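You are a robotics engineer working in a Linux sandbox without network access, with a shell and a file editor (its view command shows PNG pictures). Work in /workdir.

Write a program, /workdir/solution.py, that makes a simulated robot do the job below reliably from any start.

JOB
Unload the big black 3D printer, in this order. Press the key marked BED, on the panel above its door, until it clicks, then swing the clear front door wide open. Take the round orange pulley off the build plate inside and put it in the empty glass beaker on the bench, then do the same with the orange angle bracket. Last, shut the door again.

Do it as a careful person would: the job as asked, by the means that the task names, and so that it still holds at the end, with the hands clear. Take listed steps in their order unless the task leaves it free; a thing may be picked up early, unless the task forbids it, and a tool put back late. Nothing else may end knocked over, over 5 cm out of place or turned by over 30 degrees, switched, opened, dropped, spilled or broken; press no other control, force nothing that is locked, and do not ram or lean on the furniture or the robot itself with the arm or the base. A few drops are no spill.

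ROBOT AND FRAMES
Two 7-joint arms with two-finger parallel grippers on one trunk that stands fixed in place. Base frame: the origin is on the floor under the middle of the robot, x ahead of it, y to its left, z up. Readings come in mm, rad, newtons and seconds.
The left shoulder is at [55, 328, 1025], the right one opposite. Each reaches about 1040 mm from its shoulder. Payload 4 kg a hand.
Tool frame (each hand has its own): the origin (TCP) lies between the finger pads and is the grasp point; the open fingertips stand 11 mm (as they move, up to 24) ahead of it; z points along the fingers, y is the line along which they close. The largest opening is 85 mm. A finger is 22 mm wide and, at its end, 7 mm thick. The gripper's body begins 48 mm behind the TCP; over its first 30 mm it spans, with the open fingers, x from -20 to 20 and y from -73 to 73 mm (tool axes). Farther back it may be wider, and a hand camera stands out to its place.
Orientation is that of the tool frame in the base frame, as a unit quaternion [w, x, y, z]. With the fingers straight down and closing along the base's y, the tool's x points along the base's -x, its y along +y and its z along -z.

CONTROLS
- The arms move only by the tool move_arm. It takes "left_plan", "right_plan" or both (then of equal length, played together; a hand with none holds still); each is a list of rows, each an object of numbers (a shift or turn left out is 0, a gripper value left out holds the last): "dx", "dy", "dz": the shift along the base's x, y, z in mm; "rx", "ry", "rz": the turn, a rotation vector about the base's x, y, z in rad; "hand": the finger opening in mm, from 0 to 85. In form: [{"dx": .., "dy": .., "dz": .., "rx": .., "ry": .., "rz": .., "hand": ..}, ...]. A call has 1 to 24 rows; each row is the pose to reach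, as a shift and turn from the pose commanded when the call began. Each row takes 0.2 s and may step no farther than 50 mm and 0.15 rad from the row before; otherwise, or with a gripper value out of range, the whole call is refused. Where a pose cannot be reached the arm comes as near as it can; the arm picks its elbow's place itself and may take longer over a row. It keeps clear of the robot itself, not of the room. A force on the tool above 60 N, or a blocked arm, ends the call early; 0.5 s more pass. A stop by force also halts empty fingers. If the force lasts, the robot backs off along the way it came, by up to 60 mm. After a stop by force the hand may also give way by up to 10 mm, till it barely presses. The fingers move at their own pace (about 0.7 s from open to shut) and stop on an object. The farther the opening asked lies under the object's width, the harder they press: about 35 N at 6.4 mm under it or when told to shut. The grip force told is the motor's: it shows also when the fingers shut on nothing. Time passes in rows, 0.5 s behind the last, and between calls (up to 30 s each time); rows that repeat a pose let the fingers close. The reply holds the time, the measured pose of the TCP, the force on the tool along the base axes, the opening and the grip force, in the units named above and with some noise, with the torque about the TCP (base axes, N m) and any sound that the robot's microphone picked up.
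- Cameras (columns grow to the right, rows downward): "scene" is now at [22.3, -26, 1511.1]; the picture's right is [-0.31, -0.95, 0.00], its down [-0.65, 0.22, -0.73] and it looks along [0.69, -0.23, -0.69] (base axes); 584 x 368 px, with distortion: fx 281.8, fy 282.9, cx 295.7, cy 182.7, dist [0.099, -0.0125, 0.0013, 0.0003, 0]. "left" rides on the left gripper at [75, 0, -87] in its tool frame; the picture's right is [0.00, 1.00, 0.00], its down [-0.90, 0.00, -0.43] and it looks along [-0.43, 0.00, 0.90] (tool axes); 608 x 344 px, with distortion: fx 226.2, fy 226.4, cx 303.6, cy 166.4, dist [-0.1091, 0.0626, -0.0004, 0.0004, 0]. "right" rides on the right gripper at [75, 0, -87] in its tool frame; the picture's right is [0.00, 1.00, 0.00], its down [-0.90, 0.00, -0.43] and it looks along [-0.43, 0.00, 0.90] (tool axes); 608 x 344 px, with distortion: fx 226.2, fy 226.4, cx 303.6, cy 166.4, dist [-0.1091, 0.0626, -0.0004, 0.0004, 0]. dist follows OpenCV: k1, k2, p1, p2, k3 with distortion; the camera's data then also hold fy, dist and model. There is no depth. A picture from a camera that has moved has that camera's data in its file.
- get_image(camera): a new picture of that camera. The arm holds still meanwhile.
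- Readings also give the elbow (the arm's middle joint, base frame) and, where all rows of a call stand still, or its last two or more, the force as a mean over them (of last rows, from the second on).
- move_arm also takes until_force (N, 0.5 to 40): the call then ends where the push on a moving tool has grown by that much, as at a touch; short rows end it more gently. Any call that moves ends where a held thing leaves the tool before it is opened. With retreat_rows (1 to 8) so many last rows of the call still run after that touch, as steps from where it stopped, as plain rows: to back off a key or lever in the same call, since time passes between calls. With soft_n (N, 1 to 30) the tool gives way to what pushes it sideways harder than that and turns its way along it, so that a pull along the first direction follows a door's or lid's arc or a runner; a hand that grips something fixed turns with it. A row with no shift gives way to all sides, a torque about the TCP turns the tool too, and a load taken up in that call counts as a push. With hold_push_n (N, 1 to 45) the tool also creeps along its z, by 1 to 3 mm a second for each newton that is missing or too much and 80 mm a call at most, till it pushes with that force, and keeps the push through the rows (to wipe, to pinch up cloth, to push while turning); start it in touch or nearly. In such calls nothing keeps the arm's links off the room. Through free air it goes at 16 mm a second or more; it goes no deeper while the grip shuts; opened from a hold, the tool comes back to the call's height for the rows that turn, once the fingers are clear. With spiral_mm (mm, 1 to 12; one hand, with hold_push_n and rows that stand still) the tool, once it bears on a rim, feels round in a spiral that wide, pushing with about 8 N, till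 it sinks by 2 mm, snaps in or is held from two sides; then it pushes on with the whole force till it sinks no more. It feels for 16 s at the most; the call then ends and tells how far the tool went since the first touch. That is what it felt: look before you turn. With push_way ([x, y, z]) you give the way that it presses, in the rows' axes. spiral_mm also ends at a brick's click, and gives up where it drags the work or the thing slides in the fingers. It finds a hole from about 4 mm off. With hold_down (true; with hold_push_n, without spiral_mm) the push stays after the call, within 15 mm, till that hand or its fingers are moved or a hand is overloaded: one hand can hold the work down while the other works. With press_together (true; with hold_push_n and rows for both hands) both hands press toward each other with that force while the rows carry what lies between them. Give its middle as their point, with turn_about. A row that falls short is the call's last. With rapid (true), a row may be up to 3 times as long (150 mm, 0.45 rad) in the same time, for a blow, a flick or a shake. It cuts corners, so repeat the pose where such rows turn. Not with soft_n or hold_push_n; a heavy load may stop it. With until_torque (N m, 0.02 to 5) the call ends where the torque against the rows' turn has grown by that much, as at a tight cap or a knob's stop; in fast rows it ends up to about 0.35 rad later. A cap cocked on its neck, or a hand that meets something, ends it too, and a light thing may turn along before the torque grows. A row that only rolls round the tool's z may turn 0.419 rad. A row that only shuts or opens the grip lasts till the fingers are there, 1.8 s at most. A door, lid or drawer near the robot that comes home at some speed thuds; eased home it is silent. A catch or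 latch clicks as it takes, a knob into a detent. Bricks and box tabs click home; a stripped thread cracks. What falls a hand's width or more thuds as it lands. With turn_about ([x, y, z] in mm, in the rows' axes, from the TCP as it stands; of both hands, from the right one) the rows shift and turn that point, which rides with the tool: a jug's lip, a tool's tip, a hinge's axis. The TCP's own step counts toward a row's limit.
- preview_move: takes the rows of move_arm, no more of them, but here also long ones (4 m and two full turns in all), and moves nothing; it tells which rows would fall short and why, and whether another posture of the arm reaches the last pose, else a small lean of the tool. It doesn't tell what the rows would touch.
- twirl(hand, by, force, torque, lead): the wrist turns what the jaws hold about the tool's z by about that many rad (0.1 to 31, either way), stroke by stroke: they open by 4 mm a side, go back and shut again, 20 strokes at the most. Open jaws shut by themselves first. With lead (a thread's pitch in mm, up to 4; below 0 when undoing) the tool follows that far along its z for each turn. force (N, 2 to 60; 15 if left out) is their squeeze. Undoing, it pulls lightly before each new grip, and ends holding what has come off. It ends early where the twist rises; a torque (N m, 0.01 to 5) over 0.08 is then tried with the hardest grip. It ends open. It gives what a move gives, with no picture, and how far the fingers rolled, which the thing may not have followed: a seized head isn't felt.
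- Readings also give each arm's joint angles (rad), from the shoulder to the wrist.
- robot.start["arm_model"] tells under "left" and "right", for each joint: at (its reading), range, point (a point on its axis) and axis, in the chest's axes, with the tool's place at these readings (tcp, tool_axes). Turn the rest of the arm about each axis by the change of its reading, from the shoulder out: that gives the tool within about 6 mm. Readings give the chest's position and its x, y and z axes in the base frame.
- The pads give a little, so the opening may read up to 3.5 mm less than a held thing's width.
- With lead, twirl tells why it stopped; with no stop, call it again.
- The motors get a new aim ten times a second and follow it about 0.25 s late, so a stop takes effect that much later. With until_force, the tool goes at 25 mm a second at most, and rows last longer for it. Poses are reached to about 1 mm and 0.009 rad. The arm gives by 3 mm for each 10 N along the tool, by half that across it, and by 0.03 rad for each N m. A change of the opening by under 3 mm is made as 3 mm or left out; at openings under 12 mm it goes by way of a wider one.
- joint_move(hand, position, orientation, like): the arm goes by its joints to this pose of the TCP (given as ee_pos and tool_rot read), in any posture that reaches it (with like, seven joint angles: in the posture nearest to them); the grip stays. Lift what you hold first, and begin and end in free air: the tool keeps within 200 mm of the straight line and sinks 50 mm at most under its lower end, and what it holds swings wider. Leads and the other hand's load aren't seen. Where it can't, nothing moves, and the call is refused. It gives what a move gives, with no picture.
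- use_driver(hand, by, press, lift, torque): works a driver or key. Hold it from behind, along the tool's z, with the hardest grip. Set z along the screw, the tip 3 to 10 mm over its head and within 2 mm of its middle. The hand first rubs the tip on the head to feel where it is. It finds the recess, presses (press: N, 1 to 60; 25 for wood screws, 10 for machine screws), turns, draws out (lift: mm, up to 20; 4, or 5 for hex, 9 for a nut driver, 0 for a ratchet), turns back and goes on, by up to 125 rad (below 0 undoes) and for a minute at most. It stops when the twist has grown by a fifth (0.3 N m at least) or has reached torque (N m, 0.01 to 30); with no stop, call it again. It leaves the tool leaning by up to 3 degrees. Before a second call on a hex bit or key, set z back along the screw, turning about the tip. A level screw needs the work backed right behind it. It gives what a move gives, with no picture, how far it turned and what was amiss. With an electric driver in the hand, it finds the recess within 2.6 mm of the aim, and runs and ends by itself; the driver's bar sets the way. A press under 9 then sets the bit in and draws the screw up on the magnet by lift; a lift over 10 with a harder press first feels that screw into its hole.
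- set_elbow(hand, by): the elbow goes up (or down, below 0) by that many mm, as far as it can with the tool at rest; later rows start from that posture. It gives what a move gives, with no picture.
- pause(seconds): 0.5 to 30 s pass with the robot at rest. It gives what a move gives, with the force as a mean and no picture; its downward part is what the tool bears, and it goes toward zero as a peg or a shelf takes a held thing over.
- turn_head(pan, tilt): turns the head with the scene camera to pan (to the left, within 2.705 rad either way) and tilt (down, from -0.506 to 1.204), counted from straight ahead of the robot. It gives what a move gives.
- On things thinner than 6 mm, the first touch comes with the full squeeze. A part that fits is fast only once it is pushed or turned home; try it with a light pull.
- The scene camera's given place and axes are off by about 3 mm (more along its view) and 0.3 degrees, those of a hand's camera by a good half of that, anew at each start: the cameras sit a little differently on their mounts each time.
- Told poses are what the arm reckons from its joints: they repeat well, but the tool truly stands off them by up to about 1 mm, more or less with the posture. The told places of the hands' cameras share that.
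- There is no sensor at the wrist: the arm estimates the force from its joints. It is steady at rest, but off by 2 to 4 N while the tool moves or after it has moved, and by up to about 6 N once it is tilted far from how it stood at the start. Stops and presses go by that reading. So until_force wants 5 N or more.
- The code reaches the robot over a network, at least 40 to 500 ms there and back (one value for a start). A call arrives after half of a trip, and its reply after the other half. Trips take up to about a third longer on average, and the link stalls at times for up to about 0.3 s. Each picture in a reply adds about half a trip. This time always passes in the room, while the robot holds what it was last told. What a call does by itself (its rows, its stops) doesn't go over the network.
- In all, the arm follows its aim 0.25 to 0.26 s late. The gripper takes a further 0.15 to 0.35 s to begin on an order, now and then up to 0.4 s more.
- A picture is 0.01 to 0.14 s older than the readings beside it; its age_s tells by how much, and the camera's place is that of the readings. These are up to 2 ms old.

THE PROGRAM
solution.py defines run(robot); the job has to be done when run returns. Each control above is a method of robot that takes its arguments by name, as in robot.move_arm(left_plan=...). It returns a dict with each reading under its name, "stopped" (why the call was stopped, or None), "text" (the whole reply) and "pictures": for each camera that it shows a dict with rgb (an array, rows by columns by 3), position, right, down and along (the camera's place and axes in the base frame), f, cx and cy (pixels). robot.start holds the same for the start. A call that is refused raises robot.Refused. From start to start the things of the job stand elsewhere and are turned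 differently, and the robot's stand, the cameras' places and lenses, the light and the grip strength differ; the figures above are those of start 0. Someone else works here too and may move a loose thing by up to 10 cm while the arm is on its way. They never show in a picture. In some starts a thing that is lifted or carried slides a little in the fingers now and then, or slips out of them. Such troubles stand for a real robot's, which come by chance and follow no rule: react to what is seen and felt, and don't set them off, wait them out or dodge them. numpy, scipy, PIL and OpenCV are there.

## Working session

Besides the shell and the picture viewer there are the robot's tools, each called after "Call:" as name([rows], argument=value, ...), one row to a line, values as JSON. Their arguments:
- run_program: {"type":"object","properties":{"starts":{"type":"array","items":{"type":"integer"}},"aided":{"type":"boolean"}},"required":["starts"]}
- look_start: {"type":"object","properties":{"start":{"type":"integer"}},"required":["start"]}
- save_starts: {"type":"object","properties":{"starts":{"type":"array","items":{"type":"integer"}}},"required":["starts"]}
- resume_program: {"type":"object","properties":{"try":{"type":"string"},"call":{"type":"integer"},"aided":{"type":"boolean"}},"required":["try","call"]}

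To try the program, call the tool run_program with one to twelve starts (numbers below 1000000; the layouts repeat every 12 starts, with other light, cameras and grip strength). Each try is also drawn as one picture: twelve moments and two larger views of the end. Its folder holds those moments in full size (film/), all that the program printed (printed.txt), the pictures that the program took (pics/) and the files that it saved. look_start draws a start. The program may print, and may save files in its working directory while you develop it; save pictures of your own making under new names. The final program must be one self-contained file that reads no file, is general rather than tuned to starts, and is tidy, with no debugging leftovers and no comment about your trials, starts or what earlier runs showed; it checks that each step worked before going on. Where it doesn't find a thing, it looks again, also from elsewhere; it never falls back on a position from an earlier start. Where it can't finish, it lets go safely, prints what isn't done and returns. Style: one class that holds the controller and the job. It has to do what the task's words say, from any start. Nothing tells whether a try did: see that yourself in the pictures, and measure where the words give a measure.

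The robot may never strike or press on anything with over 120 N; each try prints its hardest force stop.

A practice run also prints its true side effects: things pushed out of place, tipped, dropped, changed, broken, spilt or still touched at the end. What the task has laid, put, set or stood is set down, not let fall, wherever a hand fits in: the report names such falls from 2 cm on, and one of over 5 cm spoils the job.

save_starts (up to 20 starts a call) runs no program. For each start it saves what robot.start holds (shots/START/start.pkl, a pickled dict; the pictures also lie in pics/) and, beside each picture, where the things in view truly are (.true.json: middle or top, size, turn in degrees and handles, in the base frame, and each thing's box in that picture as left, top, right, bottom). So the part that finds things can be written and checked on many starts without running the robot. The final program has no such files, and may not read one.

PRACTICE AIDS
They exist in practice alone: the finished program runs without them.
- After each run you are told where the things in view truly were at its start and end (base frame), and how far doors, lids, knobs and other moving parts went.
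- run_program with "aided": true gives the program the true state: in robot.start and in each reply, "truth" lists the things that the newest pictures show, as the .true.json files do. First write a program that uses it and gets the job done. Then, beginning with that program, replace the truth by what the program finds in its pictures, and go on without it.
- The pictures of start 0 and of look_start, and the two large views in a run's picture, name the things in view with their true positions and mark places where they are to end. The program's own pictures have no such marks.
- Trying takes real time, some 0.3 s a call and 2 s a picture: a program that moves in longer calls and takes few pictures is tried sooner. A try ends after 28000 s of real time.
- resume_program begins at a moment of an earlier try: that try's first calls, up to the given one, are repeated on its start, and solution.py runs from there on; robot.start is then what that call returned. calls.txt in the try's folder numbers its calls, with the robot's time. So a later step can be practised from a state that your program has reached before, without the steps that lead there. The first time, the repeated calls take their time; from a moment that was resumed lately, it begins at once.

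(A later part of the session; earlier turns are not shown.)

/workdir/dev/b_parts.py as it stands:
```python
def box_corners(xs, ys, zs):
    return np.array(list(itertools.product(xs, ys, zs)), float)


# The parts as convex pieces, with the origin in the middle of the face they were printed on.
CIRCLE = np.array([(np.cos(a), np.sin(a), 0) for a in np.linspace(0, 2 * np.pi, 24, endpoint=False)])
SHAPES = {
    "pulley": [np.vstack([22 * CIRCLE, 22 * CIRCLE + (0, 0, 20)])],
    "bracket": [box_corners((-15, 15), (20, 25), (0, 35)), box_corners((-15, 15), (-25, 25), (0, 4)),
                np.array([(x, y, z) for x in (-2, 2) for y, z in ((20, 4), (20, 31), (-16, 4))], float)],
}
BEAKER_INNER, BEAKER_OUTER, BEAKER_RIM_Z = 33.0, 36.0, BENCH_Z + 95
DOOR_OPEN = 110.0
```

```bash
cd /workdir; cat dev/c_plan.py dev/d_move.py
```

```text
class PrinterUnloader:
    def __init__(self, robot):
        self.robot = robot
        self.state = dict(robot.start)
        self.rng = np.random.default_rng(0)
        self.models = {hand: self.read_arm_model(hand) for hand in HANDS}
        self.to_base = np.eye(4)
        self.to_room = np.eye(4)
        self.door = 0.0
        self.beaker = None
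        self.load = {hand: None for hand in HANDS}
        self.parked = {hand: False for hand in HANDS}
        self.heard = ""
        self.aimed = {hand: self.tool(hand) for hand in HANDS}

    # ---------------------------------------------------------------- kinematics

    def read_arm_model(self, hand):
        model = self.state["arm_model"][hand]
        chest = shift(*self.state["chest position"])
        chest[:3, :3] = np.array(self.state["chest axes"]).T
        tool = shift(*model["tcp"])
        tool[:3, :3] = Rotation.from_matrix(np.array(model["tool_axes"]).T).as_matrix()
        axes = unit(np.array(model["axis"]) @ chest[:3, :3].T)
        low, high = np.array(model["range"]).T
        return {"at": np.array(model["at"]), "low": low, "high": high, "tool": chest @ tool, "axes": axes,
                "points": apply(chest, model["point"]), "cross": [np.cross(np.eye(3), a) for a in axes]}

    def set_printer(self, x, y, yaw):
        self.to_base = shift(x, y) @ turn("z", yaw)
        self.to_room = np.linalg.inv(self.to_base)

    def joints(self, hand):
        return np.array(self.state[hand + "_joint angles"], float)

    def gap(self, hand):
        return float(self.state[hand + "_finger_gap"])

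    def tool(self, hand):
        w, x, y, z = self.state[hand + "_tool_rot"]
        T = shift(*self.state[hand + "_ee_pos"])
        T[:3, :3] = Rotation.from_quat([x, y, z, w]).as_matrix()
        return self.to_room @ T

    def chain(self, hand, Q):
        """Joint points, joint axes and tool pose for each posture."""
        model, Q = self.models[hand], np.atleast_2d(Q)
        R = np.tile(self.to_room[:3, :3], (len(Q), 1, 1))
        t = np.tile(self.to_room[:3, 3], (len(Q), 1))
        points, axes = np.empty((2, len(Q), 7, 3))
        for j, K in enumerate(model["cross"]):
            points[:, j], axes[:, j] = R @ model["points"][j] + t, R @ model["axes"][j]
            angle = (Q[:, j] - model["at"][j])[:, None, None]
            R = R @ (np.eye(3) + np.sin(angle) * K + (1 - np.cos(angle)) * (K @ K))
            t = points[:, j] - R @ model["points"][j]
        T = np.tile(np.eye(4), (len(Q), 1, 1))
        T[:, :3, :3], T[:, :3, 3] = R, t
        return points, axes, T @ model["tool"]

    def solve(self, hand, goals, Q, rounds):
        """Postures that reach the goals by the least joint motion from Q, and which of them got there."""
        model, Q = self.models[hand], np.array(np.atleast_2d(Q), float)
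        goals = np.broadcast_to(goals, (len(Q), 4, 4))
        size, active = np.ones(len(Q)), np.arange(len(Q))
        for _ in range(rounds):
            if not len(active):
                break
            points, axes, T = self.chain(hand, Q[active])
            error = np.hstack([(goals[active, :3, 3] - T[:, :3, 3]) / 300, rotation_between(T, goals[active])])
            size[active] = np.linalg.norm(error, axis=1)
            Jt = np.concatenate([np.cross(axes, T[:, None, :3, 3] - points) / 300, axes], 2)
            damping = (1e-5 + 0.05 * size[active] ** 2)[:, None, None] * np.eye(6)
            step = Jt @ np.linalg.solve(np.swapaxes(Jt, 1, 2) @ Jt + damping, error[..., None])
            Q[active] = np.clip(Q[active] + step[..., 0], model["low"], model["high"])
            active = active[size[active] > 1e-3]
        return Q, size < 3e-3

    def joint_room(self, hand, Q):
        model = self.models[hand]
        return np.minimum(Q - model["low"], model["high"] - Q).min(-1)

    # ---------------------------------------------------------------- clearance

    def balls(self, hand, Q, gap, pads=True):
        """Centres (per posture), radii and wanted margins of the balls round an arm and its load."""
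        points, _, T = self.chain(hand, Q)
        links, tips = finger_balls(gap)
        fine = links + (tips if pads else [])
        if pads and self.load[hand] is not None:
            fine = fine + [self.load[hand]]
        on_tool = np.array(HAND_BALLS + fine, float)
        on_arm = [points[:, a] * (1 - share) + points[:, b] * share for a, b, share, _ in ARM_BALLS]
        centres = np.concatenate([np.stack(on_arm, 1),
                                  on_tool[:, :3] @ np.swapaxes(T[:, :3, :3], 1, 2) + T[:, None, :3, 3]], 1)
        radii = np.r_[[ball[3] for ball in ARM_BALLS], on_tool[:, 3]]
        margins = np.repeat([ARM_MARGIN, HAND_MARGIN, FINGER_MARGIN], [len(ARM_BALLS), len(HAND_BALLS), len(fine)])
        return centres, radii, margins

    def clearance(self, hand, Q, gap=None, door=None, touching=False, partner=True):
        """Room in mm that each posture has beyond the wanted margins; the pads may touch if so told."""
        centres, radii, margins = self.balls(hand, Q, self.gap(hand) if gap is None else gap, not touching)
        on_door = apply(door_frame(-(self.door if door is None else door)), centres)
        distance = np.minimum(box_distance(centres, ROOM_BOXES), box_distance(on_door, DOOR_BOXES))
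        if self.beaker is not None and not touching:
            x, y = self.beaker
            distance = np.minimum(distance, box_distance(
                centres, [[(x - 38, x + 38), (y - 38, y + 38), (BENCH_Z, BENCH_Z + 95)]]))
        room = (distance - radii - margins).min(1)

        body = np.c_[apply(self.to_room, TRUNK_BALLS[:, :3]), TRUNK_BALLS[:, 3]]
        if partner:
            other_centres, other_radii, _ = self.balls(OTHER[hand], self.joints(OTHER[hand]), self.gap(OTHER[hand]))
            body = np.vstack([body, np.c_[other_centres[0], other_radii]])
        free = np.minimum(ball_distance(centres[:, 3:], body),
                          box_distance(apply(self.to_base, centres[:, 3:]), CROSSBAR_BOX)) - radii[3:]
        wrist = len(ARM_BALLS) - 1
        own = np.linalg.norm(centres[:, wrist:, None] - centres[:, None, :5], axis=-1) - radii[wrist:, None] - radii[:5]
        return np.minimum(room, np.minimum(free.min(1), own.min((1, 2))) - SELF_MARGIN)

    # ---------------------------------------------------------------- planning

    def rate_postures(self, hand, Q, **situation):
        """1 where a posture has ample room to the world and to the joints' ends, below 0 where it has too little."""
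        return np.minimum(np.minimum(self.clearance(hand, Q, **situation) / 20, 1),
                          (self.joint_room(hand, Q) - JOINT_MARGIN) / 0.25)

    def follow(self, hand, paths, Q, doors=None, **situation):
        """Plays tool paths from the postures Q as the arm would: worst rating on the way and last posture."""
        Q, rating = np.array(np.atleast_2d(Q), float), np.ones(len(paths))
        for k in range(paths.shape[1]):
            alive = np.flatnonzero(rating > -1)
            if not len(alive):
                break
            if doors is not None:
                situation["door"] = doors[k]
            reached, ok = self.solve(hand, paths[alive, k], Q[alive], 5)
            ok &= np.abs(reached - Q[alive]).max(1) < 0.5
            Q[alive] = reached
            rating[alive] = np.where(ok, np.minimum(rating[alive], self.rate_postures(hand, reached, **situation)), -9)
        return rating, Q

    def rank_strokes(self, hand, paths, costs=None, seeds=1500, origin=None, **situation):
        """For alternative tool paths: (cost, index, first posture, last posture) of those that work, best first."""
        paths, model = np.array(paths), self.models[hand]
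        origin = self.joints(hand) if origin is None else origin
        index = np.repeat(np.arange(len(paths)), max(12, seeds // len(paths)))
        Q = self.rng.uniform(model["low"], model["high"], (len(index), 7))
        Q[:, 1] *= 0.6
        Q, ok = self.solve(hand, paths[index, 0], Q, 25)
        ok &= self.joint_room(hand, Q) > JOINT_MARGIN
        index, Q = index[ok], Q[ok]
        rating, last = self.follow(hand, paths[index], Q, **situation)
        travel = np.abs(Q - origin)
        cost = 1 - rating + 0.08 * travel.max(1) + 0.03 * travel.sum(1)
        if costs is not None:
            cost += np.asarray(costs)[index]
        return [(cost[k], index[k], Q[k], last[k]) for k in np.argsort(cost) if rating[k] >= 0]

    def plan_transit(self, hand, goal, origin=None):
        """Postures from here to the goal with free straight legs between them (two growing trees), or None."""
        model = self.models[hand]
        ends = np.array([self.joints(hand) if origin is None else origin, goal])
        end_room = np.minimum(self.clearance(hand, ends), 15) - 2

        def free(a, b):
            Q = np.linspace(a, b, int(np.abs(b - a).sum() / 0.06) + 2)
            away = np.abs(Q[:, None] - ends).max(2)
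            need = np.minimum((end_room + 60 * np.maximum(away - 0.08, 0)).min(1), 20)
            return all((self.clearance(hand, Q[k::4]) >= need[k::4]).all() for k in (2, 0, 1, 3) if len(Q) > k)

        def grow(tree, target):
            near = int(np.argmin([np.linalg.norm(q - target) for q, _ in tree]))
            way = target - tree[near][0]
            q = tree[near][0] + way * min(1, 0.5 / max(np.linalg.norm(way), 1e-9))
            if not free(tree[near][0], q):
                return None
            tree.append((q, near))
            return q

        def branch(tree):
            node, postures = len(tree) - 1, []
            while node is not None:
                postures.append(tree[node][0])
                node = tree[node][1]
            return postures

        def search():
            trees = [[(ends[0], None)], [(ends[1], None)]]
            for n in range(900):
                spread = 0.4 + n / 300
                target = np.clip(ends[0] + self.rng.uniform(-0.1, 1.1) * (ends[1] - ends[0])
                                 + self.rng.normal(0, spread, 7), model["low"] + 0.15, model["high"] - 0.15)
                new = grow(trees[n % 2], target)
                while new is not None:
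                    met = grow(trees[1 - n % 2], new)
                    if met is None:
                        break
                    if np.allclose(met, new):
                        return branch(trees[0])[::-1] + branch(trees[1])[1:]
            return None

        if free(*ends):
            return list(ends)
        route = search()
        if route is None:
            return None
        for _ in range(40):
            if len(route) < 3:
                break
            a, b = np.sort(self.rng.uniform(0, len(route) - 1, 2))
            i, j = int(a), int(b)
            p, q = route[i] + (a - i) * (route[i + 1] - route[i]), route[j] + (b - j) * (route[j + 1] - route[j])
            if j > i and free(p, q):
                route = route[:i + 1] + [p, q] + route[j + 1:]
        short = [0]
        while short[-1] < len(route) - 1:
            short.append(next(j for j in range(len(route) - 1, short[-1], -1)
                              if j == short[-1] + 1 or free(route[short[-1]], route[j])))
        return [route[k] for k in short]

    # ---------------------------------------------------------------- motion

    def call(self, control, **arguments):
        reply = getattr(self.robot, control)(**arguments)
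        self.state.update(reply)
        self.heard = str(reply.get("heard", ""))
        return reply

    def force(self, hand):
        return self.to_room[:3, :3] @ self.state[hand + "_force"]

    def move(self, hand, poses, gap=None, speed=30.0, turn_speed=0.1, rest=0, **options):
        """Goes through the poses on straight lines, speed in mm a row. Returns why it stopped, or None."""
        way, last = [], self.aimed[hand]
        for goal in poses:
            goal = self.to_base @ goal
            steps = max(np.linalg.norm(goal[:3, 3] - last[:3, 3]) / speed,
                        np.linalg.norm(rotation_between(last, goal)) / turn_speed, 1)
            way += line(last, goal, int(np.ceil(steps - 1e-6)))
            last = goal
        way += [last] * rest
        for k in range(0, len(way), 24):
            origin, rows = self.aimed[hand], []
            for T in way[k:k + 24]:
                values = np.r_[T[:3, 3] - origin[:3, 3], rotation_between(origin, T)]
                rows.append(dict(zip(("dx", "dy", "dz", "rx", "ry", "rz"), values.tolist())))
                if gap is not None:
                    rows[-1]["hand"] = float(gap)
            reply = self.call("move_arm", **{hand + "_plan": rows}, **options)
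            short = next((str(v) for key, v in reply.items() if "out of reach" in key), None)
            if reply["stopped"] or short:
                self.aimed[hand] = self.to_base @ self.tool(hand)
                return reply["stopped"] or short
            self.aimed[hand] = T
        return None

    def grip(self, hand, gap):
        self.move(hand, [], gap=gap, rest=4)
        return self.gap(hand)

    def hop(self, hand, q):
        T = self.to_base @ self.chain(hand, q)[2][0]
        x, y, z, w = Rotation.from_matrix(T[:3, :3]).as_quat().tolist()
        reply = self.call("joint_move", hand=hand, position=T[:3, 3].tolist(), orientation=[w, x, y, z],
                          like=q.tolist())
        self.aimed[hand] = self.to_base @ self.tool(hand) if reply["stopped"] else T
        return reply["stopped"]

    def transit(self, hand, goal):
        """Goes by the joints to a posture, in legs short enough to stay on the planned way."""
        for _ in range(3):
            route = self.plan_transit(hand, goal)
            if route is None:
                return False
            legs = [q for a, b in zip(route, route[1:])
                    for q in np.linspace(a, b, int(np.abs(b - a).max() / 0.9) + 2)[1:]]
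            try:
                for q in legs:
                    stopped = self.hop(hand, q)
                    if stopped or self.heard: print('   hop',hand,q,self.state['time'],stopped,self.heard) #DBG
                    if stopped:
                        raise Trouble(f"the {hand} arm was stopped on its way: {stopped}")
                return True
            except self.robot.Refused as e:
                print('   refused',e,self.joints(hand),q) #DBG
                continue
        return False
```

```bash
cd /workdir; cat dev/g_job.py dev/v_aided.py dev/x_dbg.py dev/z_run.py dev/off.py dev/f3.py dev/vis0.py
```

```text
    # ---------------------------------------------------------------- moving about

    def enter_stroke(self, hand, paths, ranked, **situation):
        """Goes to the beginning of the best tool path that works from the posture reached; gives its index."""
        for _, index, first, _ in self.distinct(ranked, 6):
            if not self.transit(hand, first):
                continue
            for _ in range(2):
                if self.follow(hand, np.array([paths[index]]), self.joints(hand), **situation)[0][0] > -0.25:
                    return index
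                print('   refollow bad') #DBG
                self.transit(hand, first)
        raise Trouble(f"the {hand} arm finds no free way")

    @staticmethod
    def distinct(ranked, count):
        kept = []
        for entry in ranked:
            if len(kept) < count and all(np.abs(entry[2] - other[2]).max() > 0.35 for other in kept):
                kept.append(entry)
        return kept

    def begin(self, hand, paths, costs=None, seeds=1500, **situation):
        return self.enter_stroke(hand, paths, self.rank_strokes(hand, paths, costs, seeds, **situation), **situation)

    def park(self, hand):
        """Takes an arm out of the way, to its own side of the robot."""
        if self.parked[hand]:
            return
        side = 1 if hand == "left" else -1
        spots = [(60 + 330 * np.cos(a), side * (330 + 330 * np.sin(a)), z) for a in (1.5, 1.9, 2.3) for z in (1150, 1280)]
        self.begin(hand, [[self.to_room @ aim(spot, yaw, 75)] for spot in spots for yaw in (-90, 0, 90, 180)])
        self.parked[hand] = True

    def take_turn(self, hand):
        self.park(OTHER[hand])
        self.parked[hand] = False

    # ---------------------------------------------------------------- the key

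    def press_key(self):
        def path(view):
            lead = tip_reach(0) * np.cos(np.radians(view[1])) + 11 * np.sin(np.radians(view[1]))
            rise = (tip_reach(0) * np.sin(np.radians(view[1])) - 11 * np.cos(np.radians(view[1]))) * (view[1] > 0)
            touch = aim((KEY_X - lead, KEY_Y[2] - 2, KEY_Z + rise), *view)
            return [shift(x=-d) @ touch for d in (80, 45, 10, -3)]

        views = list(itertools.product((0,), (0, 12, 24), (0, 180)))
        paths, costs = [path(view) for view in views], [view[2] / 600 for view in views]
        situation = {"gap": 0, "touching": True}
        best = {hand: self.rank_strokes(hand, paths, costs, partner=False, **situation) for hand in HANDS}
        hand = min(HANDS, key=lambda h: best[h][0][0] + 0.4 * (h == "left") if best[h] else np.inf)
        self.take_turn(hand)
        self.grip(hand, 0)
        index = self.begin(hand, paths, costs, **situation)
        far, _, near, pressed = paths[index]
        for push in (10, 16):
            self.move(hand, [far])
            self.refine_printer(hand)
            self.move(hand, [near], speed=20)
            self.move(hand, [shift(x=6) @ pressed], speed=2, until_force=push)
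            clicked = "click" in self.heard
            self.show(hand,'key %s %s'%(views[index],self.heard)) #DBG
            self.move(hand, [far], speed=20)
            if clicked or "click" in self.heard:
                return
        raise Trouble("the BED key does not click")

    # ---------------------------------------------------------------- the door

    @staticmethod
    def door_holds(by_edge):
        """Ways to hold the door, as (kind, tool pose on the shut door)."""
        holds = []
        for pitch, roll in list(itertools.product((0, 15, 30, 40), (0, 180))) + [(50, 180), (60, 180)]:
            lead = tip_reach(8) * np.cos(np.radians(pitch)) + 11 * np.sin(np.radians(pitch))
            holds.append(("handle", aim((-1 - lead, HANDLE[1], HANDLE[2] + pitch / 3), 0, pitch, roll)))
        if by_edge:
            places = [(360, 35), (360, 55)] + list(itertools.product((345, 290, 230), (55, 72, 90, 110)))
            holds += [("edge", aim((DOOR_MID_X, -radius, DOOR_TOP - 2), 90, pitch, roll))
                      for (radius, pitch), roll in itertools.product(places, (0, 180))]
        return holds

    def door_strokes(self, begin, end):
        """Holds, their tool paths (come, swing, leave) and the situation along these."""
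        holds = self.door_holds(min(begin, end) > 20)
        swing = np.linspace(begin, end, int(abs(end - begin) / 6) + 2).tolist()
        angles, backs = [begin] * 2 + swing + [end] * 2, [55, 28] + [0] * len(swing) + [28, 55]
        paths = [[door_frame(angle) @ hold @ shift(z=-back) for angle, back in zip(angles, backs)] for _, hold in holds]
        return holds, paths, {"doors": angles, "gap": 30, "touching": True}

    def plan_swing(self, wide):
        """The cheapest series of (hand, from, to) that swings the shut door this wide, or None."""
        stops = [0, 25, 40, 55, 70, wide]
        best = {0: (0.0, [])}
        for end in stops[1:]:
            for begin in [angle for angle in best if end - angle >= 20]:
                _, paths, situation = self.door_strokes(begin, end)
                for hand in HANDS:
                    ranked = self.rank_strokes(hand, paths, seeds=1200, partner=False, **situation)
                    if ranked:
                        cost = best[begin][0] + 0.3 + ranked[0][0] ** 2
                        if end not in best or cost < best[end][0]:
                            best[end] = (cost, best[begin][1] + [(hand, begin, end)])
        return best[wide][1] if wide in best else None

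    def swing_door(self, hand, end):
        self.take_turn(hand)
        self.grip(hand, 36)
        holds, paths, situation = self.door_strokes(self.door, end)
        index = self.begin(hand, paths, seeds=3000, **situation)
        kind, hold = holds[index]
        print('  door',hand,kind,index,self.door,end) #DBG
        self.move(hand, [door_frame(self.door) @ hold @ shift(z=-8)], speed=15)
        if self.door == 0:
            self.move(hand, [shift(x=9) @ hold], speed=2, until_force=6)
            self.show(hand,'touch') #DBG
            hold = shift(x=self.tool(hand)[0, 3] - 3 - hold[0, 3]) @ hold
        self.move(hand, [door_frame(self.door) @ hold], speed=3)
        if not 2 < self.grip(hand, 0) < 13:
            raise Trouble("the fingers miss the door")
        self.show(hand,'pinched') #DBG
        if kind == "edge":
            self.grip(hand, 14)
        for stop in np.linspace(self.door, end, int(abs(end - self.door) / 25) + 2)[1:]:
            angles = np.linspace(self.door, stop, int(abs(stop - self.door) / 2.5) + 2)[1:]
            stopped = self.move(hand, [door_frame(angle) @ hold for angle in angles])
            self.show(hand,'%.0f %s'%(stop,self.heard)) #DBG
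            if stopped:
                raise Trouble(f"the door does not swing: {stopped}")
            self.door = float(stop)
        if not 2 < self.grip(hand, 0) < 13:
            raise Trouble("the door has left the fingers")
        self.grip(hand, 36)
        self.move(hand, [door_frame(end) @ hold @ shift(z=-55)], speed=15)

    # ---------------------------------------------------------------- the parts

    @staticmethod
    def grasps(name, part):
        """Ways to take a part that lies on the plate: (tool pose, width gripped, cost)."""
        heading = np.degrees(np.arctan2(part[1, 0], part[0, 0]))
        ways = []
        for pitch in (25, 35, 43):
            sin, cos = np.sin(np.radians(pitch)), np.cos(np.radians(pitch))
            if name == "pulley":
                tips = [(shift(*part[:3, 3]) @ turn("z", yaw) @ aim((11 * sin, 0, 4 + 11 * cos), 0, pitch), 44)
                        for yaw in range(-45, 46, 15)]
            else:
                flip = 0 if abs(heading) < 90 else 180
                tips = [(part @ shift(y=22.5) @ turn("z", flip) @ aim((-3.5 - 11 * sin, 0, 31 - 11 * cos), 0, pitch), 5)]
            ways += [(tip @ shift(z=-tip_reach(width)), width, (43 - pitch) / 60) for tip, width in tips]
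        return ways

    def pick_paths(self, name, part):
        ways = self.grasps(name, part)
        paths = []
        for grasp, _, _ in ways:
            back = -unit(grasp[:3, 2] * (1, 1, 0))
            paths.append([shift(*(back * d + (0, 0, z))) @ grasp for d, z in ((70, 32), (35, 25), (0, 0), (0, 25), (35, 32), (70, 32))])
        return ways, paths

    def release_poses(self, points, gap, views):
        """For each view, the tool pose that has the held points as deep in the beaker as the hand allows,
        that depth, and the part's play to the glass."""
        links, _ = finger_balls(gap)
        pads = [(x, s * (gap / 2 + 3.7), tip_reach(gap) - back, 4)
                for s in (-1, 1) for x in (-8, 0, 8) for back in range(3, 40, 7)]
        balls = np.array(HAND_BALLS + links + pads, float)
        result = []
        for view in views:
            T = aim((0, 0, 0), *view)
            held, centres = apply(T, points), apply(T, balls[:, :3])
            middle, radius = cv2.minEnclosingCircle(held[:, :2].astype(np.float32))
            off_wall = np.abs(np.linalg.norm(centres[:, :2] - middle, axis=1) - (BEAKER_INNER + BEAKER_OUTER) / 2)
            reach = balls[:, 3] + 6
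            over_rim = np.where(off_wall < reach, np.sqrt(np.maximum(reach ** 2 - off_wall ** 2, 0)) - centres[:, 2], -99)
            height = max(over_rim.max(), -held[:, 2].min() - 66)
            result.append((shift(self.beaker[0] - middle[0], self.beaker[1] - middle[1], BEAKER_RIM_Z + height) @ T,
                           -height - held[:, 2].min(), BEAKER_INNER - radius))
        return result

    def place_paths(self, points, width):
        views = list(itertools.product(range(-90, 91, 15), range(20, 91, 10), range(0, 360, 30)))
        poses = self.release_poses(points, width + 8, views)
        chosen = [k for k, (_, depth, play) in enumerate(poses) if play > 3.5 and depth > -3]
        paths = [[shift(z=poses[k][1] + 22) @ poses[k][0], poses[k][0]] for k in chosen]
        costs = [-poses[k][1] / 25 - min(poses[k][2], 9) / 5 for k in chosen]
        return [views[k] for k in chosen], paths, costs, [poses[k][1:] for k in chosen]

    def choose_carrier(self, name, part):
        ways, paths = self.pick_paths(name, part)
        totals = {}
        for hand in HANDS:
            picks = self.rank_strokes(hand, paths, [way[2] for way in ways], gap=ways[0][1] + 24, touching=True, partner=False)
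            if picks:
                grasp, width, _ = ways[picks[0][1]]
                points = apply(np.linalg.inv(grasp) @ part, np.vstack(SHAPES[name]))
                views, lowerings, costs, info = self.place_paths(points, width)
                places = self.rank_strokes(hand, lowerings, costs, gap=width + 8, touching=True, partner=False)
                if places:
                    totals[hand] = picks[0][0] + places[0][0]
                    print('  carrier',name,hand,round(picks[0][0],2),round(places[0][0],2),views[places[0][1]],np.round(info[places[0][1]],1)) #DBG
        if not totals:
            raise Trouble(f"no arm reaches both the {name} and the beaker")
        return min(totals, key=totals.get)

    def unload(self, name):
        self.find_beaker()
        part = self.find_part(name)
        hand = self.choose_carrier(name, part)
        self.take_turn(hand)
        for _ in range(3):
            ways, paths = self.pick_paths(name, part)
            self.grip(hand, ways[0][1] + 24)
            index = self.begin(hand, paths, [way[2] for way in ways], touching=True)
            seen = self.find_part(name, hand)
            if np.linalg.norm(seen[:3, 3] - part[:3, 3]) > 5:
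                print('  MOVED',seen[:3,3]) #DBG
                part = seen
                continue
            grasp, width, _ = ways[index]
            self.move(hand, paths[index][1:3], speed=10)
            self.grip(hand, 0)
            self.show(hand,'gripped') #DBG
            stopped = self.move(hand, paths[index][3:], speed=10)
            self.show(hand,'lifted') #DBG
            part = self.find_part(name, hand)
            print('   in hand',apply(np.linalg.inv(self.tool(hand)),part[:3,3])) #DBG
            if self.gap(hand) > 2:
                break
        in_hand = np.linalg.inv(self.tool(hand)) @ part
        points = apply(in_hand, np.vstack(SHAPES[name]))
        middle = (points.min(0) + points.max(0)) / 2
        self.load[hand] = (*middle, np.linalg.norm(points - middle, axis=1).max())
        for _ in range(3):
            views, paths, costs, info = self.place_paths(points, width)
            index = self.begin(hand, paths, costs, gap=width + 8, touching=True)
            before = self.beaker
            self.find_beaker(hand)
            print('   place',views[index],info[index],'in hand',apply(np.linalg.inv(self.tool(hand)),self.find_part(name, hand)[:3,3]),self.gap(hand)) #DBG
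            if np.linalg.norm(before - self.beaker) < 3:
                break
            print('  BEAKER MOVED',self.beaker) #DBG
        self.move(hand, paths[index][1:], speed=4, until_force=6)
        self.show(hand,'lowered') #DBG
        self.grip(hand, width + 8)
        print('  heard',self.heard) #DBG
        self.load[hand] = None
        self.move(hand, paths[index][:1], speed=10)
        self.tell(hand) #DBG

    def work(self):
        self.find_printer()
        self.find_beaker()
        self.press_key()
        swings = self.plan_swing(DOOR_OPEN)
        print(swings) #DBG
        for hand, _, end in swings:
            self.swing_door(hand, end)
        for name in SHAPES:
            self.unload(name)
        for hand, end, _ in swings[::-1]:
            self.swing_door(hand, end)
        self.park(hand)

    def find_printer(self):
        d=[t for t in self.state['truth'] if t['name']=='printer door'][0]
        k=[t for t in self.state['truth'] if t['name']=='printer bed key'][0]
        self.set_printer(d['pivot'][0],d['pivot'][1],np.degrees(np.arctan2(k['axis'][1],k['axis'][0])))
        self.known={t['name']:t for t in self.state['truth']}
    def refine_printer(self,hand): self.call('get_image',camera=hand)
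    def find_beaker(self,cam='scene'):
        self.known.update(self.truth(cam)); self.beaker=apply(self.to_room,self.known['lab beaker']['centre'])[:2]
    def find_part(self,name,cam='scene'):
        self.known.update(self.truth(cam)); t=self.known['printed '+name]
        if t['tilt']: print('   tilt',t['tilt'])
        return self.to_room@shift(*t['centre'])@turn('z',t['yaw']+90)@shift(z=-t['size'][2]/2)
    def show(self,hand,tag=''):
        T=self.tool(hand); s=self.state
        print(f"[{s['time']}] {tag} {hand} P{T[:3,3].round(1)} F{self.force(hand).round(1)} gap {self.gap(hand)} gf {s[hand+'_grip_force']} stop {str(s['stopped'])[:70]}")
    def truth(self,cam='scene'):
        r=self.call('get_image',camera=cam); o={}
        for t in r.get('truth',[]): o[t['name']]=t
        return o
    def tell(self,cam='scene'):
        o=self.truth(cam)
        print('   truth',{n[-8:]:(apply(self.to_room,t['centre']).round(0).tolist(),t.get('now',t.get('tilt'))) for n,t in o.items() if n in('printer door','printed pulley','printed bracket','lab beaker','build plate')})
        return o
LAY={0:((531,-207),0),1:((731,143),0),2:((681,93),0),3:((631,143),0),4:((631,143),0),5:((681,93),0),6:((522,158),45),7:((581,93),0),8:((631,143),0),9:((486,264),45),10:((486,194),45),11:((416,264),45)}
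np.set_printoptions(precision=2,suppress=True,linewidth=170)


def run(robot):
    PrinterUnloader(robot).work()
import pickle,time,types
exec(''.join(open(f).read() for f in('a_head.py','b_parts.py','c_plan.py','d_move.py','g_job.py','x_dbg.py')))
def mk(s):
    u=PrinterUnloader(types.SimpleNamespace(start=pickle.load(open(f'../shots/{s}/start.pkl','rb'))))
    u.set_printer(*LAY[s][0],LAY[s][1]); return u
exec(open('off.py').read())
B={0:(102,150),1:(114,141),2:(98,139),3:(121,157),7:(93,140),6:(106,141),9:(122,151),10:(112,144),11:(117,139)}
for s in B:
    u=mk(s); t=time.time(); print('== layout',s,u.plan_swing(110),round(time.time()-t))
    u.door=110; u.beaker=np.array(B[s],float)
    for n,y in(('pulley',-143),('bracket',-233)):
        try: u.choose_carrier(n,shift(139,y,914))
        except Trouble as e: print(e)
    print(round(time.time()-t))
exec(open('/workdir/dev/lib0.py').read())
import json
class Cam:
    def __init__(s,p,lay=None):
        s.rgb=p['rgb']; s.c=np.array(p['position'],float); s.R=np.array([p['right'],p['down'],p['along']],float)
        if lay is not None:
            o=np.array([*lay[0],0.]); RP=Rz(np.radians(lay[1])); s.c=RP.T@(s.c-o); s.R=s.R@RP
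        s.K=np.array([[p['f'],0,p['cx']],[0,p.get('fy',p['f']),p['cy']],[0,0,1]]); s.d=np.array(p.get('dist',np.zeros(5)),float)
    def proj(s,P):
        c=(np.asarray(P,float)-s.c)@s.R.T; z=np.where(c[...,2]>1,c[...,2],np.nan); x=c[...,0]/z; y=c[...,1]/z; r2=x*x+y*y
        k1,k2,p1,p2,k3=s.d; g=1+k1*r2+k2*r2**2+k3*r2**3
        u=(x*g+2*p1*x*y+p2*(r2+2*x*x))*s.K[0,0]+s.K[0,2]; v=(y*g+p1*(r2+2*y*y)+2*p2*x*y)*s.K[1,1]+s.K[1,2]
        return np.where((r2<4)[...,None],np.stack([u,v],-1),-1e4)
    def ray(s,uv):
        n=cv2.undistortPointsIter(np.asarray(uv,float).reshape(-1,1,2),s.K,s.d,None,None,(3,40,1e-9))[:,0]
        return np.c_[n,np.ones(len(n))]@s.R
    def hit(s,uv,ax,val):
        r=s.ray(uv); return s.c+r*((val-s.c[ax])/r[:,ax])[:,None]
    def sample(s,P):
        uv=np.nan_to_num(s.proj(P),nan=-1e4).astype('float32'); return cv2.remap(s.rgb,uv[...,0],uv[...,1],cv2.INTER_CUBIC)
def load(run,name,lay):
    f=f'/workdir/{run}/pics/{name}'; p=json.load(open(f+'.json')); p['rgb']=cv2.imread(f+'.png')[:,:,::-1].copy(); return Cam(p,lay)
def ortho(cam,ax,val,ua,u0,u1,va,v0,v1,sc,grid=50,g=.6):
    U=np.linspace(u0,u1,int(abs(u1-u0)*sc)+1); V=np.linspace(v0,v1,int(abs(v1-v0)*sc)+1); P=np.zeros((len(V),len(U),3)); P[...,ax]=val; P[...,ua]=U[None]; P[...,va]=V[:,None]
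    im=(255*(cam.sample(P)/255.)**g).astype('uint8')
    for u in range(int(np.ceil(min(u0,u1)/grid))*grid,int(max(u0,u1))+1,grid):
        i=int(round(abs(u-u0)*sc)); im[::5,i]=(255,255,0); cv2.putText(im,str(u),(i+1,10),0,.35,(255,255,0))
    for v in range(int(np.ceil(min(v0,v1)/grid))*grid,int(max(v0,v1))+1,grid):
        i=int(round(abs(v-v0)*sc)); im[i,::5]=(255,255,0); cv2.putText(im,str(v),(1,i-1),0,.35,(255,255,0))
    return im
def save(f,im): cv2.imwrite('/workdir/pics/'+f,im[:,:,::-1])
def tri(obs):
    A=np.zeros((3,3));b=np.zeros(3)
    for c,uv in obs:
        r=unit(c.ray([uv])[0]); M=np.eye(3)-np.outer(r,r); A+=M; b+=M@c.c
    return np.linalg.solve(A,b)
```

```bash
cd /workdir/dev; cat > mk.sh <<'E'
#!/bin/bash
cd /workdir/dev; cat a_head.py b_parts.py c_plan.py d_move.py g_job.py v_aided.py x_dbg.py z_run.py > ../solution.py
E
chmod +x mk.sh; ./mk.sh; python -c "import ast;ast.parse(open('../solution.py').read())"; nproc; free -g; cat ../shots/3/pics/000_scene.true.json | head -80
```

```text
2
               total        used        free      shared  buff/cache   available
Mem:               3           0           3           0           0           3
Swap:              0           0           0
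{"time_s": 0.0, "things": [{"name": "printer bed key", "centre": [629.0, -17.0, 1213.0], "handles": [[626.0, -17.0, 1213.0]], "moves": "slides", "axis": [1.0, 0.0, 0.0], "now": -0.0, "shut_open": [0.0, 2.0], "box": [348, 101, 354, 107]}, {"name": "printer door", "centre": [635.0, -45.0, 1013.0], "handles": [[623.0, -218.0, 1055.0]], "moves": "turns", "axis": [0.0, 0.0, -1.0], "pivot": [631.0, 143.0, 1010.0], "now": 0.0, "shut_open": [0.0, 115.0], "box": [297, 112, 421, 191]}, {"name": "printed pulley", "centre": [770.0, 0.0, 924.0], "size": [44.0, 44.0, 20.0], "yaw": -90.0, "tilt": 0, "foot_top_z": [914.0, 934.0], "box": [330, 146, 340, 156]}, {"name": "lab beaker", "centre": [752.0, 300.0, 857.0], "size": [75.0, 71.0, 95.0], "yaw": -171.0, "tilt": 0, "foot_top_z": [810.0, 905.0], "box": [263, 143, 279, 168]}, {"name": "printed bracket", "centre": [770.0, -90.0, 931.0], "size": [50.0, 30.0, 35.0], "yaw": -90.0, "tilt": 0, "foot_top_z": [914.0, 949.0], "box": [349, 146, 361, 158]}, {"name": "laminated sign", "centre": [647.0, -560.0, 1144.0], "size": [298.0, 210.0, 1.0], "yaw": -90.0, "tilt": 90, "foot_top_z": [1039.0, 1249.0], "box": [465, 94, 608, 168]}, {"name": "printer stop key", "centre": [629.0, -79.0, 1213.0], "handles": [[626.0, -79.0, 1213.0]], "moves": "slides", "axis": [1.0, 0.0, 0.0], "now": -0.0, "shut_open": [0.0, 2.0], "box": [369, 102, 376, 109]}, {"name": "printer start key", "centre": [629.0, -55.0, 1213.0], "handles": [[626.0, -55.0, 1213.0]], "moves": "slides", "axis": [1.0, 0.0, 0.0], "now": -0.0, "shut_open": [0.0, 2.0], "box": [361, 102, 367, 108]}, {"name": "card linkage", "centre": [673.0, -529.0, 1271.0], "size": [123.0, 39.0, 15.0], "yaw": -90.0, "tilt": 0, "foot_top_z": [1264.0, 1279.0], "box": [552, 84, 596, 92]}, {"name": "printer model key",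 "centre": [629.0, 29.0, 1213.0], "handles": [[626.0, 29.0, 1213.0]], "moves": "slides", "axis": [1.0, 0.0, 0.0], "now": -0.0, "shut_open": [0.0, 2.0], "box": [332, 99, 338, 106]}, {"name": "printer heat key", "centre": [629.0, 6.0, 1213.0], "handles": [[626.0, 6.0, 1213.0]], "moves": "slides", "axis": [1.0, 0.0, 0.0], "now": -0.0, "shut_open": [0.0, 2.0], "box": [340, 100, 346, 106]}, {"name": "display hand lead", "centre": [670.0, 340.0, 805.0], "corners": [[735.0, 382.0, 833.0], [711.0, 410.0, 833.0], [636.0, 281.0, 790.0], [645.0, 271.0, 810.0]], "top_z": 833.0, "box": [247, 158, 272, 183]}]}
```

Call:
run_program(starts=[3], aided=true)

```text
start 3: the program ran to its end; ended at 291 s after 127 calls; force stops 0; side effects: none; picture: runs/009_start3/film.png
truly, at the start (base frame, mm): printer bed key middle [629.0, -17.0, 1213.0], slid to -0.0 (shut 0.0, open 2.0); printer door middle [635.0, -45.0, 1013.0], turned to 0.0 degrees (shut 0.0, open 115.0); printed pulley middle [770.0, 0.0, 924.0], turned -90.0 degrees; lab beaker middle [752.0, 300.0, 857.0], turned -171.0 degrees; printed bracket middle [770.0, -90.0, 931.0], turned -90.0 degrees; laminated sign middle [647.0, -560.0, 1144.0], turned -90.0 degrees; printer stop key middle [629.0, -79.0, 1213.0], slid to -0.0 (shut 0.0, open 2.0); printer start key middle [629.0, -55.0, 1213.0], slid to -0.0 (shut 0.0, open 2.0); card linkage middle [673.0, -529.0, 1271.0], turned -90.0 degrees; printer model key middle [629.0, 29.0, 1213.0], slid to -0.0 (shut 0.0, open 2.0); printer heat key middle [629.0, 6.0, 1213.0], slid to -0.0 (shut 0.0, open 2.0); display hand lead middle [670.0, 340.0, 805.0]
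truly, at the end (base frame, mm): printer bed key middle [629.0, -17.0, 1213.0], slid to -0.0 (shut 0.0, open 2.0); printer door middle [635.0, -45.0, 1013.0], turned to -0.0 degrees (shut 0.0, open 115.0); printed pulley middle [751.0, 303.0, 824.0], turned -68.0 degrees; lab beaker middle [752.0, 301.0, 857.0], turned -172.0 degrees; printed bracket middle [749.0, 302.0, 851.0], turned -160.0 degrees
truly, parts that move: printer bed key slides from 0 (shut) to 2 (open) mm: -0 at the start, -0 to 1.6 on the way, -0 at the end; printer door turns from 0 (shut) to 115 (open) degrees: 0 at the start, 0 to 110.1 on the way, -0 at the end; printer stop key slides from 0 (shut) to 2 (open) mm: -0 at the start, -0 to -0 on the way, -0 at the end; printer start key slides from 0 (shut) to 2 (open) mm: -0 at the start, -0 to -0 on the way, -0 at the end; printer model key slides from 0 (shut) to 2 (open) mm: -0 at the start, -0 to -0 on the way, -0 at the end; printer heat key slides from 0 (shut) to 2 (open) mm: -0 at the start, -0 to -0 on the way, -0 at the end; printer lid turns from 0 (shut) to 100 (open) degrees: -0 at the start, -0 to -0 on the way, -0 at the end; printer gantry slides from -80 (shut) to 120 (open) mm: 120 at the start, 120 to 120 on the way, 120 at the end
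7.3 1067.8] F[-1.1 -1.6 -2.7] gap 8.0 gf 40.8 stop None
  carrier pulley left 0.53 -1.58 (0, 80, 150) [10.6  8.9]
[98.5] gripped left P[ 127.2 -142.6  939.6] F[-0.6 -0.2  1.4] gap 42.9 gf 40.4 stop None
[101.6] lifted left P[  57.7 -142.8  971.7] F[-0.7 -1.  -0.8] gap 42.9 gf 40.4 stop None
   in hand [-14.01   0.2   24.81]
   tilt 7
   place (0, 40, 0) (np.float64(2.3027602449789413), 10.20838737487793) in hand [-13.54  -1.7   24.64] 42.6
[118.8] lowered left P[110.  157.1 931.4] F[-1.2 -0.4  2.6] gap 42.6 gf 39.5 stop None
  heard 
   truth {'ter door': ([-178.0, 61.0, 1013.0], 110.1), 'd pulley': ([120.0, 160.0, 824.0], 0), 'b beaker': ([121.0, 158.0, 857.0], 0), ' bracket': ([139.0, -233.0, 931.0], 0), 'ld plate': ([188.0, -187.0, 918.0], 0)}
  carrier bracket left 0.54 -2.88 (0, 30, 60) [45.   7.9]
[148.7] gripped left P[ 109.4 -209.9  949.4] F[-1.6 -0.8  1. ] gap 4.9 gf 37.6 stop None
[151.7] lifted left P[  39.4 -210.3  981. ] F[ 0.3 -2.3 -0.2] gap 4.9 gf 38.6 stop None
   in hand [-11.3   22.9   43.93]
   refused it found no way there; nothing moved [ 1.32  0.41 -0.12  1.58  1.9   0.36 -2.24] [ 1.25 -0.04  0.62  1.7   1.44 -0.14 -2.42]
   refused it found no way there; nothing moved [ 0.44  0.21 -0.22  1.41  1.96  0.41 -2.16] [-0.04  0.19  0.01  1.49  2.4  -0.04 -1.99]
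   refused it found no way there; nothing moved [ 0.44  0.21 -0.22  1.41  1.96  0.41 -2.16] [ 0.18  0.32  0.46  1.33  2.46 -0.32 -2.06]
   tilt 53
   place (0, 30, 60) (np.float64(44.52650382482673), 7.886110305786133) in hand [-8.95 35.3  43.18] 4.9
[177.4] lowered left P[ 96.1 160.8 925.2] F[0.5 1.1 2.2] gap 4.9 gf 37.7 stop None
  heard 
   truth {'ter door': ([-178.0, 61.0, 1013.0], 110.1), 'd pulley': ([120.0, 160.0, 824.0], 0), 'b beaker': ([121.0, 158.0, 857.0], 0), ' bracket': ([118.0, 159.0, 851.0], 0), 'ld plate': ([188.0, -187.0, 918.0], 0)}
   refollow bad
   refollow bad
   refollow bad
   refollow bad
   refollow bad
   refollow bad
  door left handle 7 110.0 0
[254.1] pinched left P[-330.   148.3 1068.4] F[-1.4  1.  -1.5] gap 8.0 gf 40.8 stop None
[256.8] 88  left P[-361.7   14.1 1068.2] F[-0.2  0.5 -2.4] gap 8.0 gf 40.4 stop None
[259.5] 66  left P[-340.4 -123.1 1068.2] F[-4.7 -0.1 -1.8] gap 8.0 gf 40.7 stop None
[262.4] 44  left P[-269.3 -241.7 1068. ] F[-2.9 -0.5 -2. ] gap 8.0 gf 40.4 stop None
[265.3] 22  left P[-159.2 -324.8 1068.2] F[-2.5 -0.9  0.3] gap 8.0 gf 40.7 stop None
[267.9] 0 click left P[ -26.5 -361.  1068.1] F[-1.9 -2.9  1. ] gap 8.0 gf 40.8 stop None
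```

View /workdir/runs/009_start3/film.png

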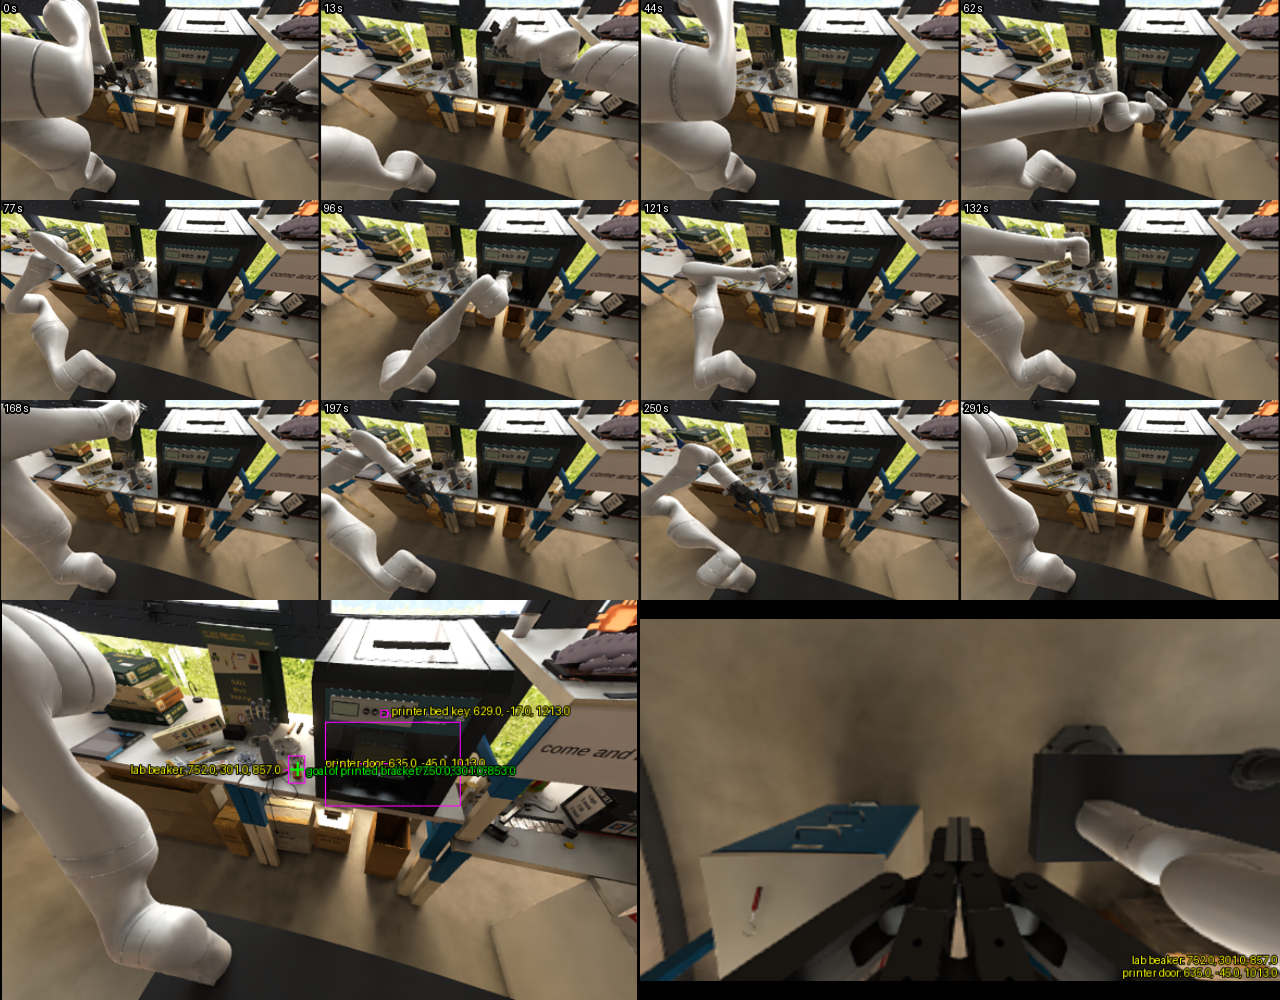

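```bash
cd /workdir/runs/009_start3; head -30 printed.txt; ls pics | head -80; cat calls.txt | cut -c1-110 | sed -n 1,130p
```

```text
[22.9] key (0, 24, 0) click right P[ -28.5 -162.3 1212.2] F[-0.5  0.5 -2.3] gap 0.0 gf 31.1 stop stopped in row 10 (right hand): the force on the tool changed by as mu
[('left', 0, 110.0)]
  door left handle 6 0.0 110.0
[53.4] touch left P[ -22.4 -361.3 1070. ] F[-2.8 -1.3  0.6] gap 36.1 gf 0.4 stop stopped in row 8 (left hand): the force on the tool changed by as much
[56.9] pinched left P[ -24.9 -360.9 1068.1] F[-2.5 -1.1  0.9] gap 8.0 gf 41.2 stop None
[59.7] 22  left P[-159.1 -324.8 1067.9] F[-0.1 -0.5 -0.9] gap 8.0 gf 41.4 stop None
[62.4] 44  left P[-269.1 -241.6 1068. ] F[-0.6 -1.7 -0.6] gap 8.0 gf 40.9 stop None
[65.1] 66  left P[-340.4 -123.1 1067.8] F[ 0.9 -1.2 -2.5] gap 8.0 gf 41.1 stop None
[67.8] 88  left P[-362.    12.9 1068. ] F[-2.5 -1.  -1.3] gap 8.0 gf 40.3 stop None
[70.5] 110  left P[-330.5  147.3 1067.8] F[-1.1 -1.6 -2.7] gap 8.0 gf 40.8 stop None
  carrier pulley left 0.53 -1.58 (0, 80, 150) [10.6  8.9]
[98.5] gripped left P[ 127.2 -142.6  939.6] F[-0.6 -0.2  1.4] gap 42.9 gf 40.4 stop None
[101.6] lifted left P[  57.7 -142.8  971.7] F[-0.7 -1.  -0.8] gap 42.9 gf 40.4 stop None
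   in hand [-14.01   0.2   24.81]
   tilt 7
   place (0, 40, 0) (np.float64(2.3027602449789413), 10.20838737487793) in hand [-13.54  -1.7   24.64] 42.6
[118.8] lowered left P[110.  157.1 931.4] F[-1.2 -0.4  2.6] gap 42.6 gf 39.5 stop None
  heard 
   truth {'ter door': ([-178.0, 61.0, 1013.0], 110.1), 'd pulley': ([120.0, 160.0, 824.0], 0), 'b beaker': ([121.0, 158.0, 857.0], 0), ' bracket': ([139.0, -233.0, 931.0], 0), 'ld plate': ([188.0, -187.0, 918.0], 0)}
  carrier bracket left 0.54 -2.88 (0, 30, 60) [45.   7.9]
[148.7] gripped left P[ 109.4 -209.9  949.4] F[-1.6 -0.8  1. ] gap 4.9 gf 37.6 stop None
[151.7] lifted left P[  39.4 -210.3  981. ] F[ 0.3 -2.3 -0.2] gap 4.9 gf 38.6 stop None
   in hand [-11.3   22.9   43.93]
   refused it found no way there; nothing moved [ 1.32  0.41 -0.12  1.58  1.9   0.36 -2.24] [ 1.25 -0.04  0.62  1.7   1.44 -0.14 -2.42]
   refused it found no way there; nothing moved [ 0.44  0.21 -0.22  1.41  1.96  0.41 -2.16] [-0.04  0.19  0.01  1.49  2.4  -0.04 -1.99]
   refused it found no way there; nothing moved [ 0.44  0.21 -0.22  1.41  1.96  0.41 -2.16] [ 0.18  0.32  0.46  1.33  2.46 -0.32 -2.06]
   tilt 53
   place (0, 30, 60) (np.float64(44.52650382482673), 7.886110305786133) in hand [-8.95 35.3  43.18] 4.9
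[177.4] lowered left P[ 96.1 160.8 925.2] F[0.5 1.1 2.2] gap 4.9 gf 37.7 stop None
  heard 
000_left.json
000_left.png
000_right.json
000_right.png
000_scene.json
000_scene.png
001_scene.json
001_scene.png
010_right.json
010_right.png
042_scene.json
042_scene.png
043_scene.json
043_scene.png
051_left.json
051_left.png
057_left.json
057_left.png
065_left.json
065_left.png
066_left.json
066_left.png
071_left.json
071_left.png
072_scene.json
072_scene.png
073_scene.json
073_scene.png
084_left.json
084_left.png
089_left.json
089_left.png
101_left.json
101_left.png
102_left.json
102_left.png
107_left.json
107_left.png
1 0.2 s get_image
2 3.9 s joint_move
3 6.6 s move_arm
4 10.0 s joint_move
5 13.3 s joint_move
6 16.7 s joint_move
7 17.8 s move_arm
8 18.1 s get_image
9 20.0 s move_arm
10 22.9 s move_arm
11 24.8 s move_arm
12 32.2 s joint_move
13 35.0 s joint_move
14 37.7 s joint_move
15 40.2 s move_arm
16 44.1 s joint_move
17 47.0 s joint_move
18 48.9 s joint_move
19 50.7 s move_arm
20 53.4 s move_arm
21 54.6 s move_arm
22 56.9 s move_arm
23 59.7 s move_arm
24 62.4 s move_arm
25 65.1 s move_arm
26 67.8 s move_arm
27 70.5 s move_arm
28 72.2 s move_arm
29 74.4 s move_arm
30 76.1 s move_arm
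31 76.5 s get_image
32 77.1 s get_image
33 81.9 s move_arm
34 85.3 s joint_move
35 88.1 s joint_move
36 91.0 s joint_move
37 92.9 s joint_move
38 93.3 s get_image
39 96.2 s move_arm
40 98.5 s move_arm
41 101.6 s move_arm
42 102.0 s get_image
43 105.2 s joint_move
44 107.6 s joint_move
45 110.5 s joint_move
46 113.5 s joint_move
47 115.3 s joint_move
48 115.7 s get_image
49 116.2 s get_image
50 118.8 s move_arm
51 120.7 s move_arm
52 122.2 s move_arm
53 122.5 s get_image
54 123.1 s get_image
55 123.7 s get_image
56 126.8 s move_arm
57 129.7 s joint_move
58 131.6 s joint_move
59 133.4 s joint_move
60 136.3 s joint_move
61 138.2 s joint_move
62 141.0 s joint_move
63 143.1 s joint_move
64 143.5 s get_image
65 146.4 s move_arm
66 148.7 s move_arm
67 151.7 s move_arm
68 152.1 s get_image
69 155.7 s joint_move
70 158.5 s joint_move
71 163.0 s joint_move
72 168.0 s joint_move
73 170.3 s joint_move
74 172.0 s joint_move
75 172.3 s get_image
76 172.9 s get_image
77 177.4 s move_arm
78 179.4 s move_arm
79 181.7 s move_arm
80 182.1 s get_image
81 184.3 s move_arm
82 187.1 s joint_move
83 190.7 s joint_move
84 194.7 s joint_move
85 195.9 s joint_move
86 197.1 s joint_move
87 200.5 s joint_move
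88 202.1 s joint_move
89 203.9 s joint_move
90 207.0 s joint_move
91 210.1 s joint_move
92 213.2 s joint_move
93 214.3 s joint_move
94 215.5 s joint_move
95 219.2 s joint_move
96 222.7 s joint_move
97 226.1 s joint_move
98 229.0 s joint_move
99 231.8 s joint_move
100 233.0 s joint_move
101 234.1 s joint_move
102 237.6 s joint_move
103 240.1 s joint_move
104 243.0 s joint_move
105 245.8 s joint_move
106 248.7 s joint_move
107 250.4 s move_arm
108 251.9 s move_arm
109 254.1 s move_arm
110 256.8 s move_arm
111 259.5 s move_arm
112 262.4 s move_arm
113 265.3 s move_arm
114 267.9 s move_arm
115 269.6 s move_arm
116 271.7 s move_arm
117 273.4 s move_arm
118 275.4 s joint_move
119 276.9 s joint_move
120 278.7 s joint_move
121 280.0 s joint_move
122 283.1 s joint_move
123 286.9 s joint_move
124 290.8 s joint_move
```

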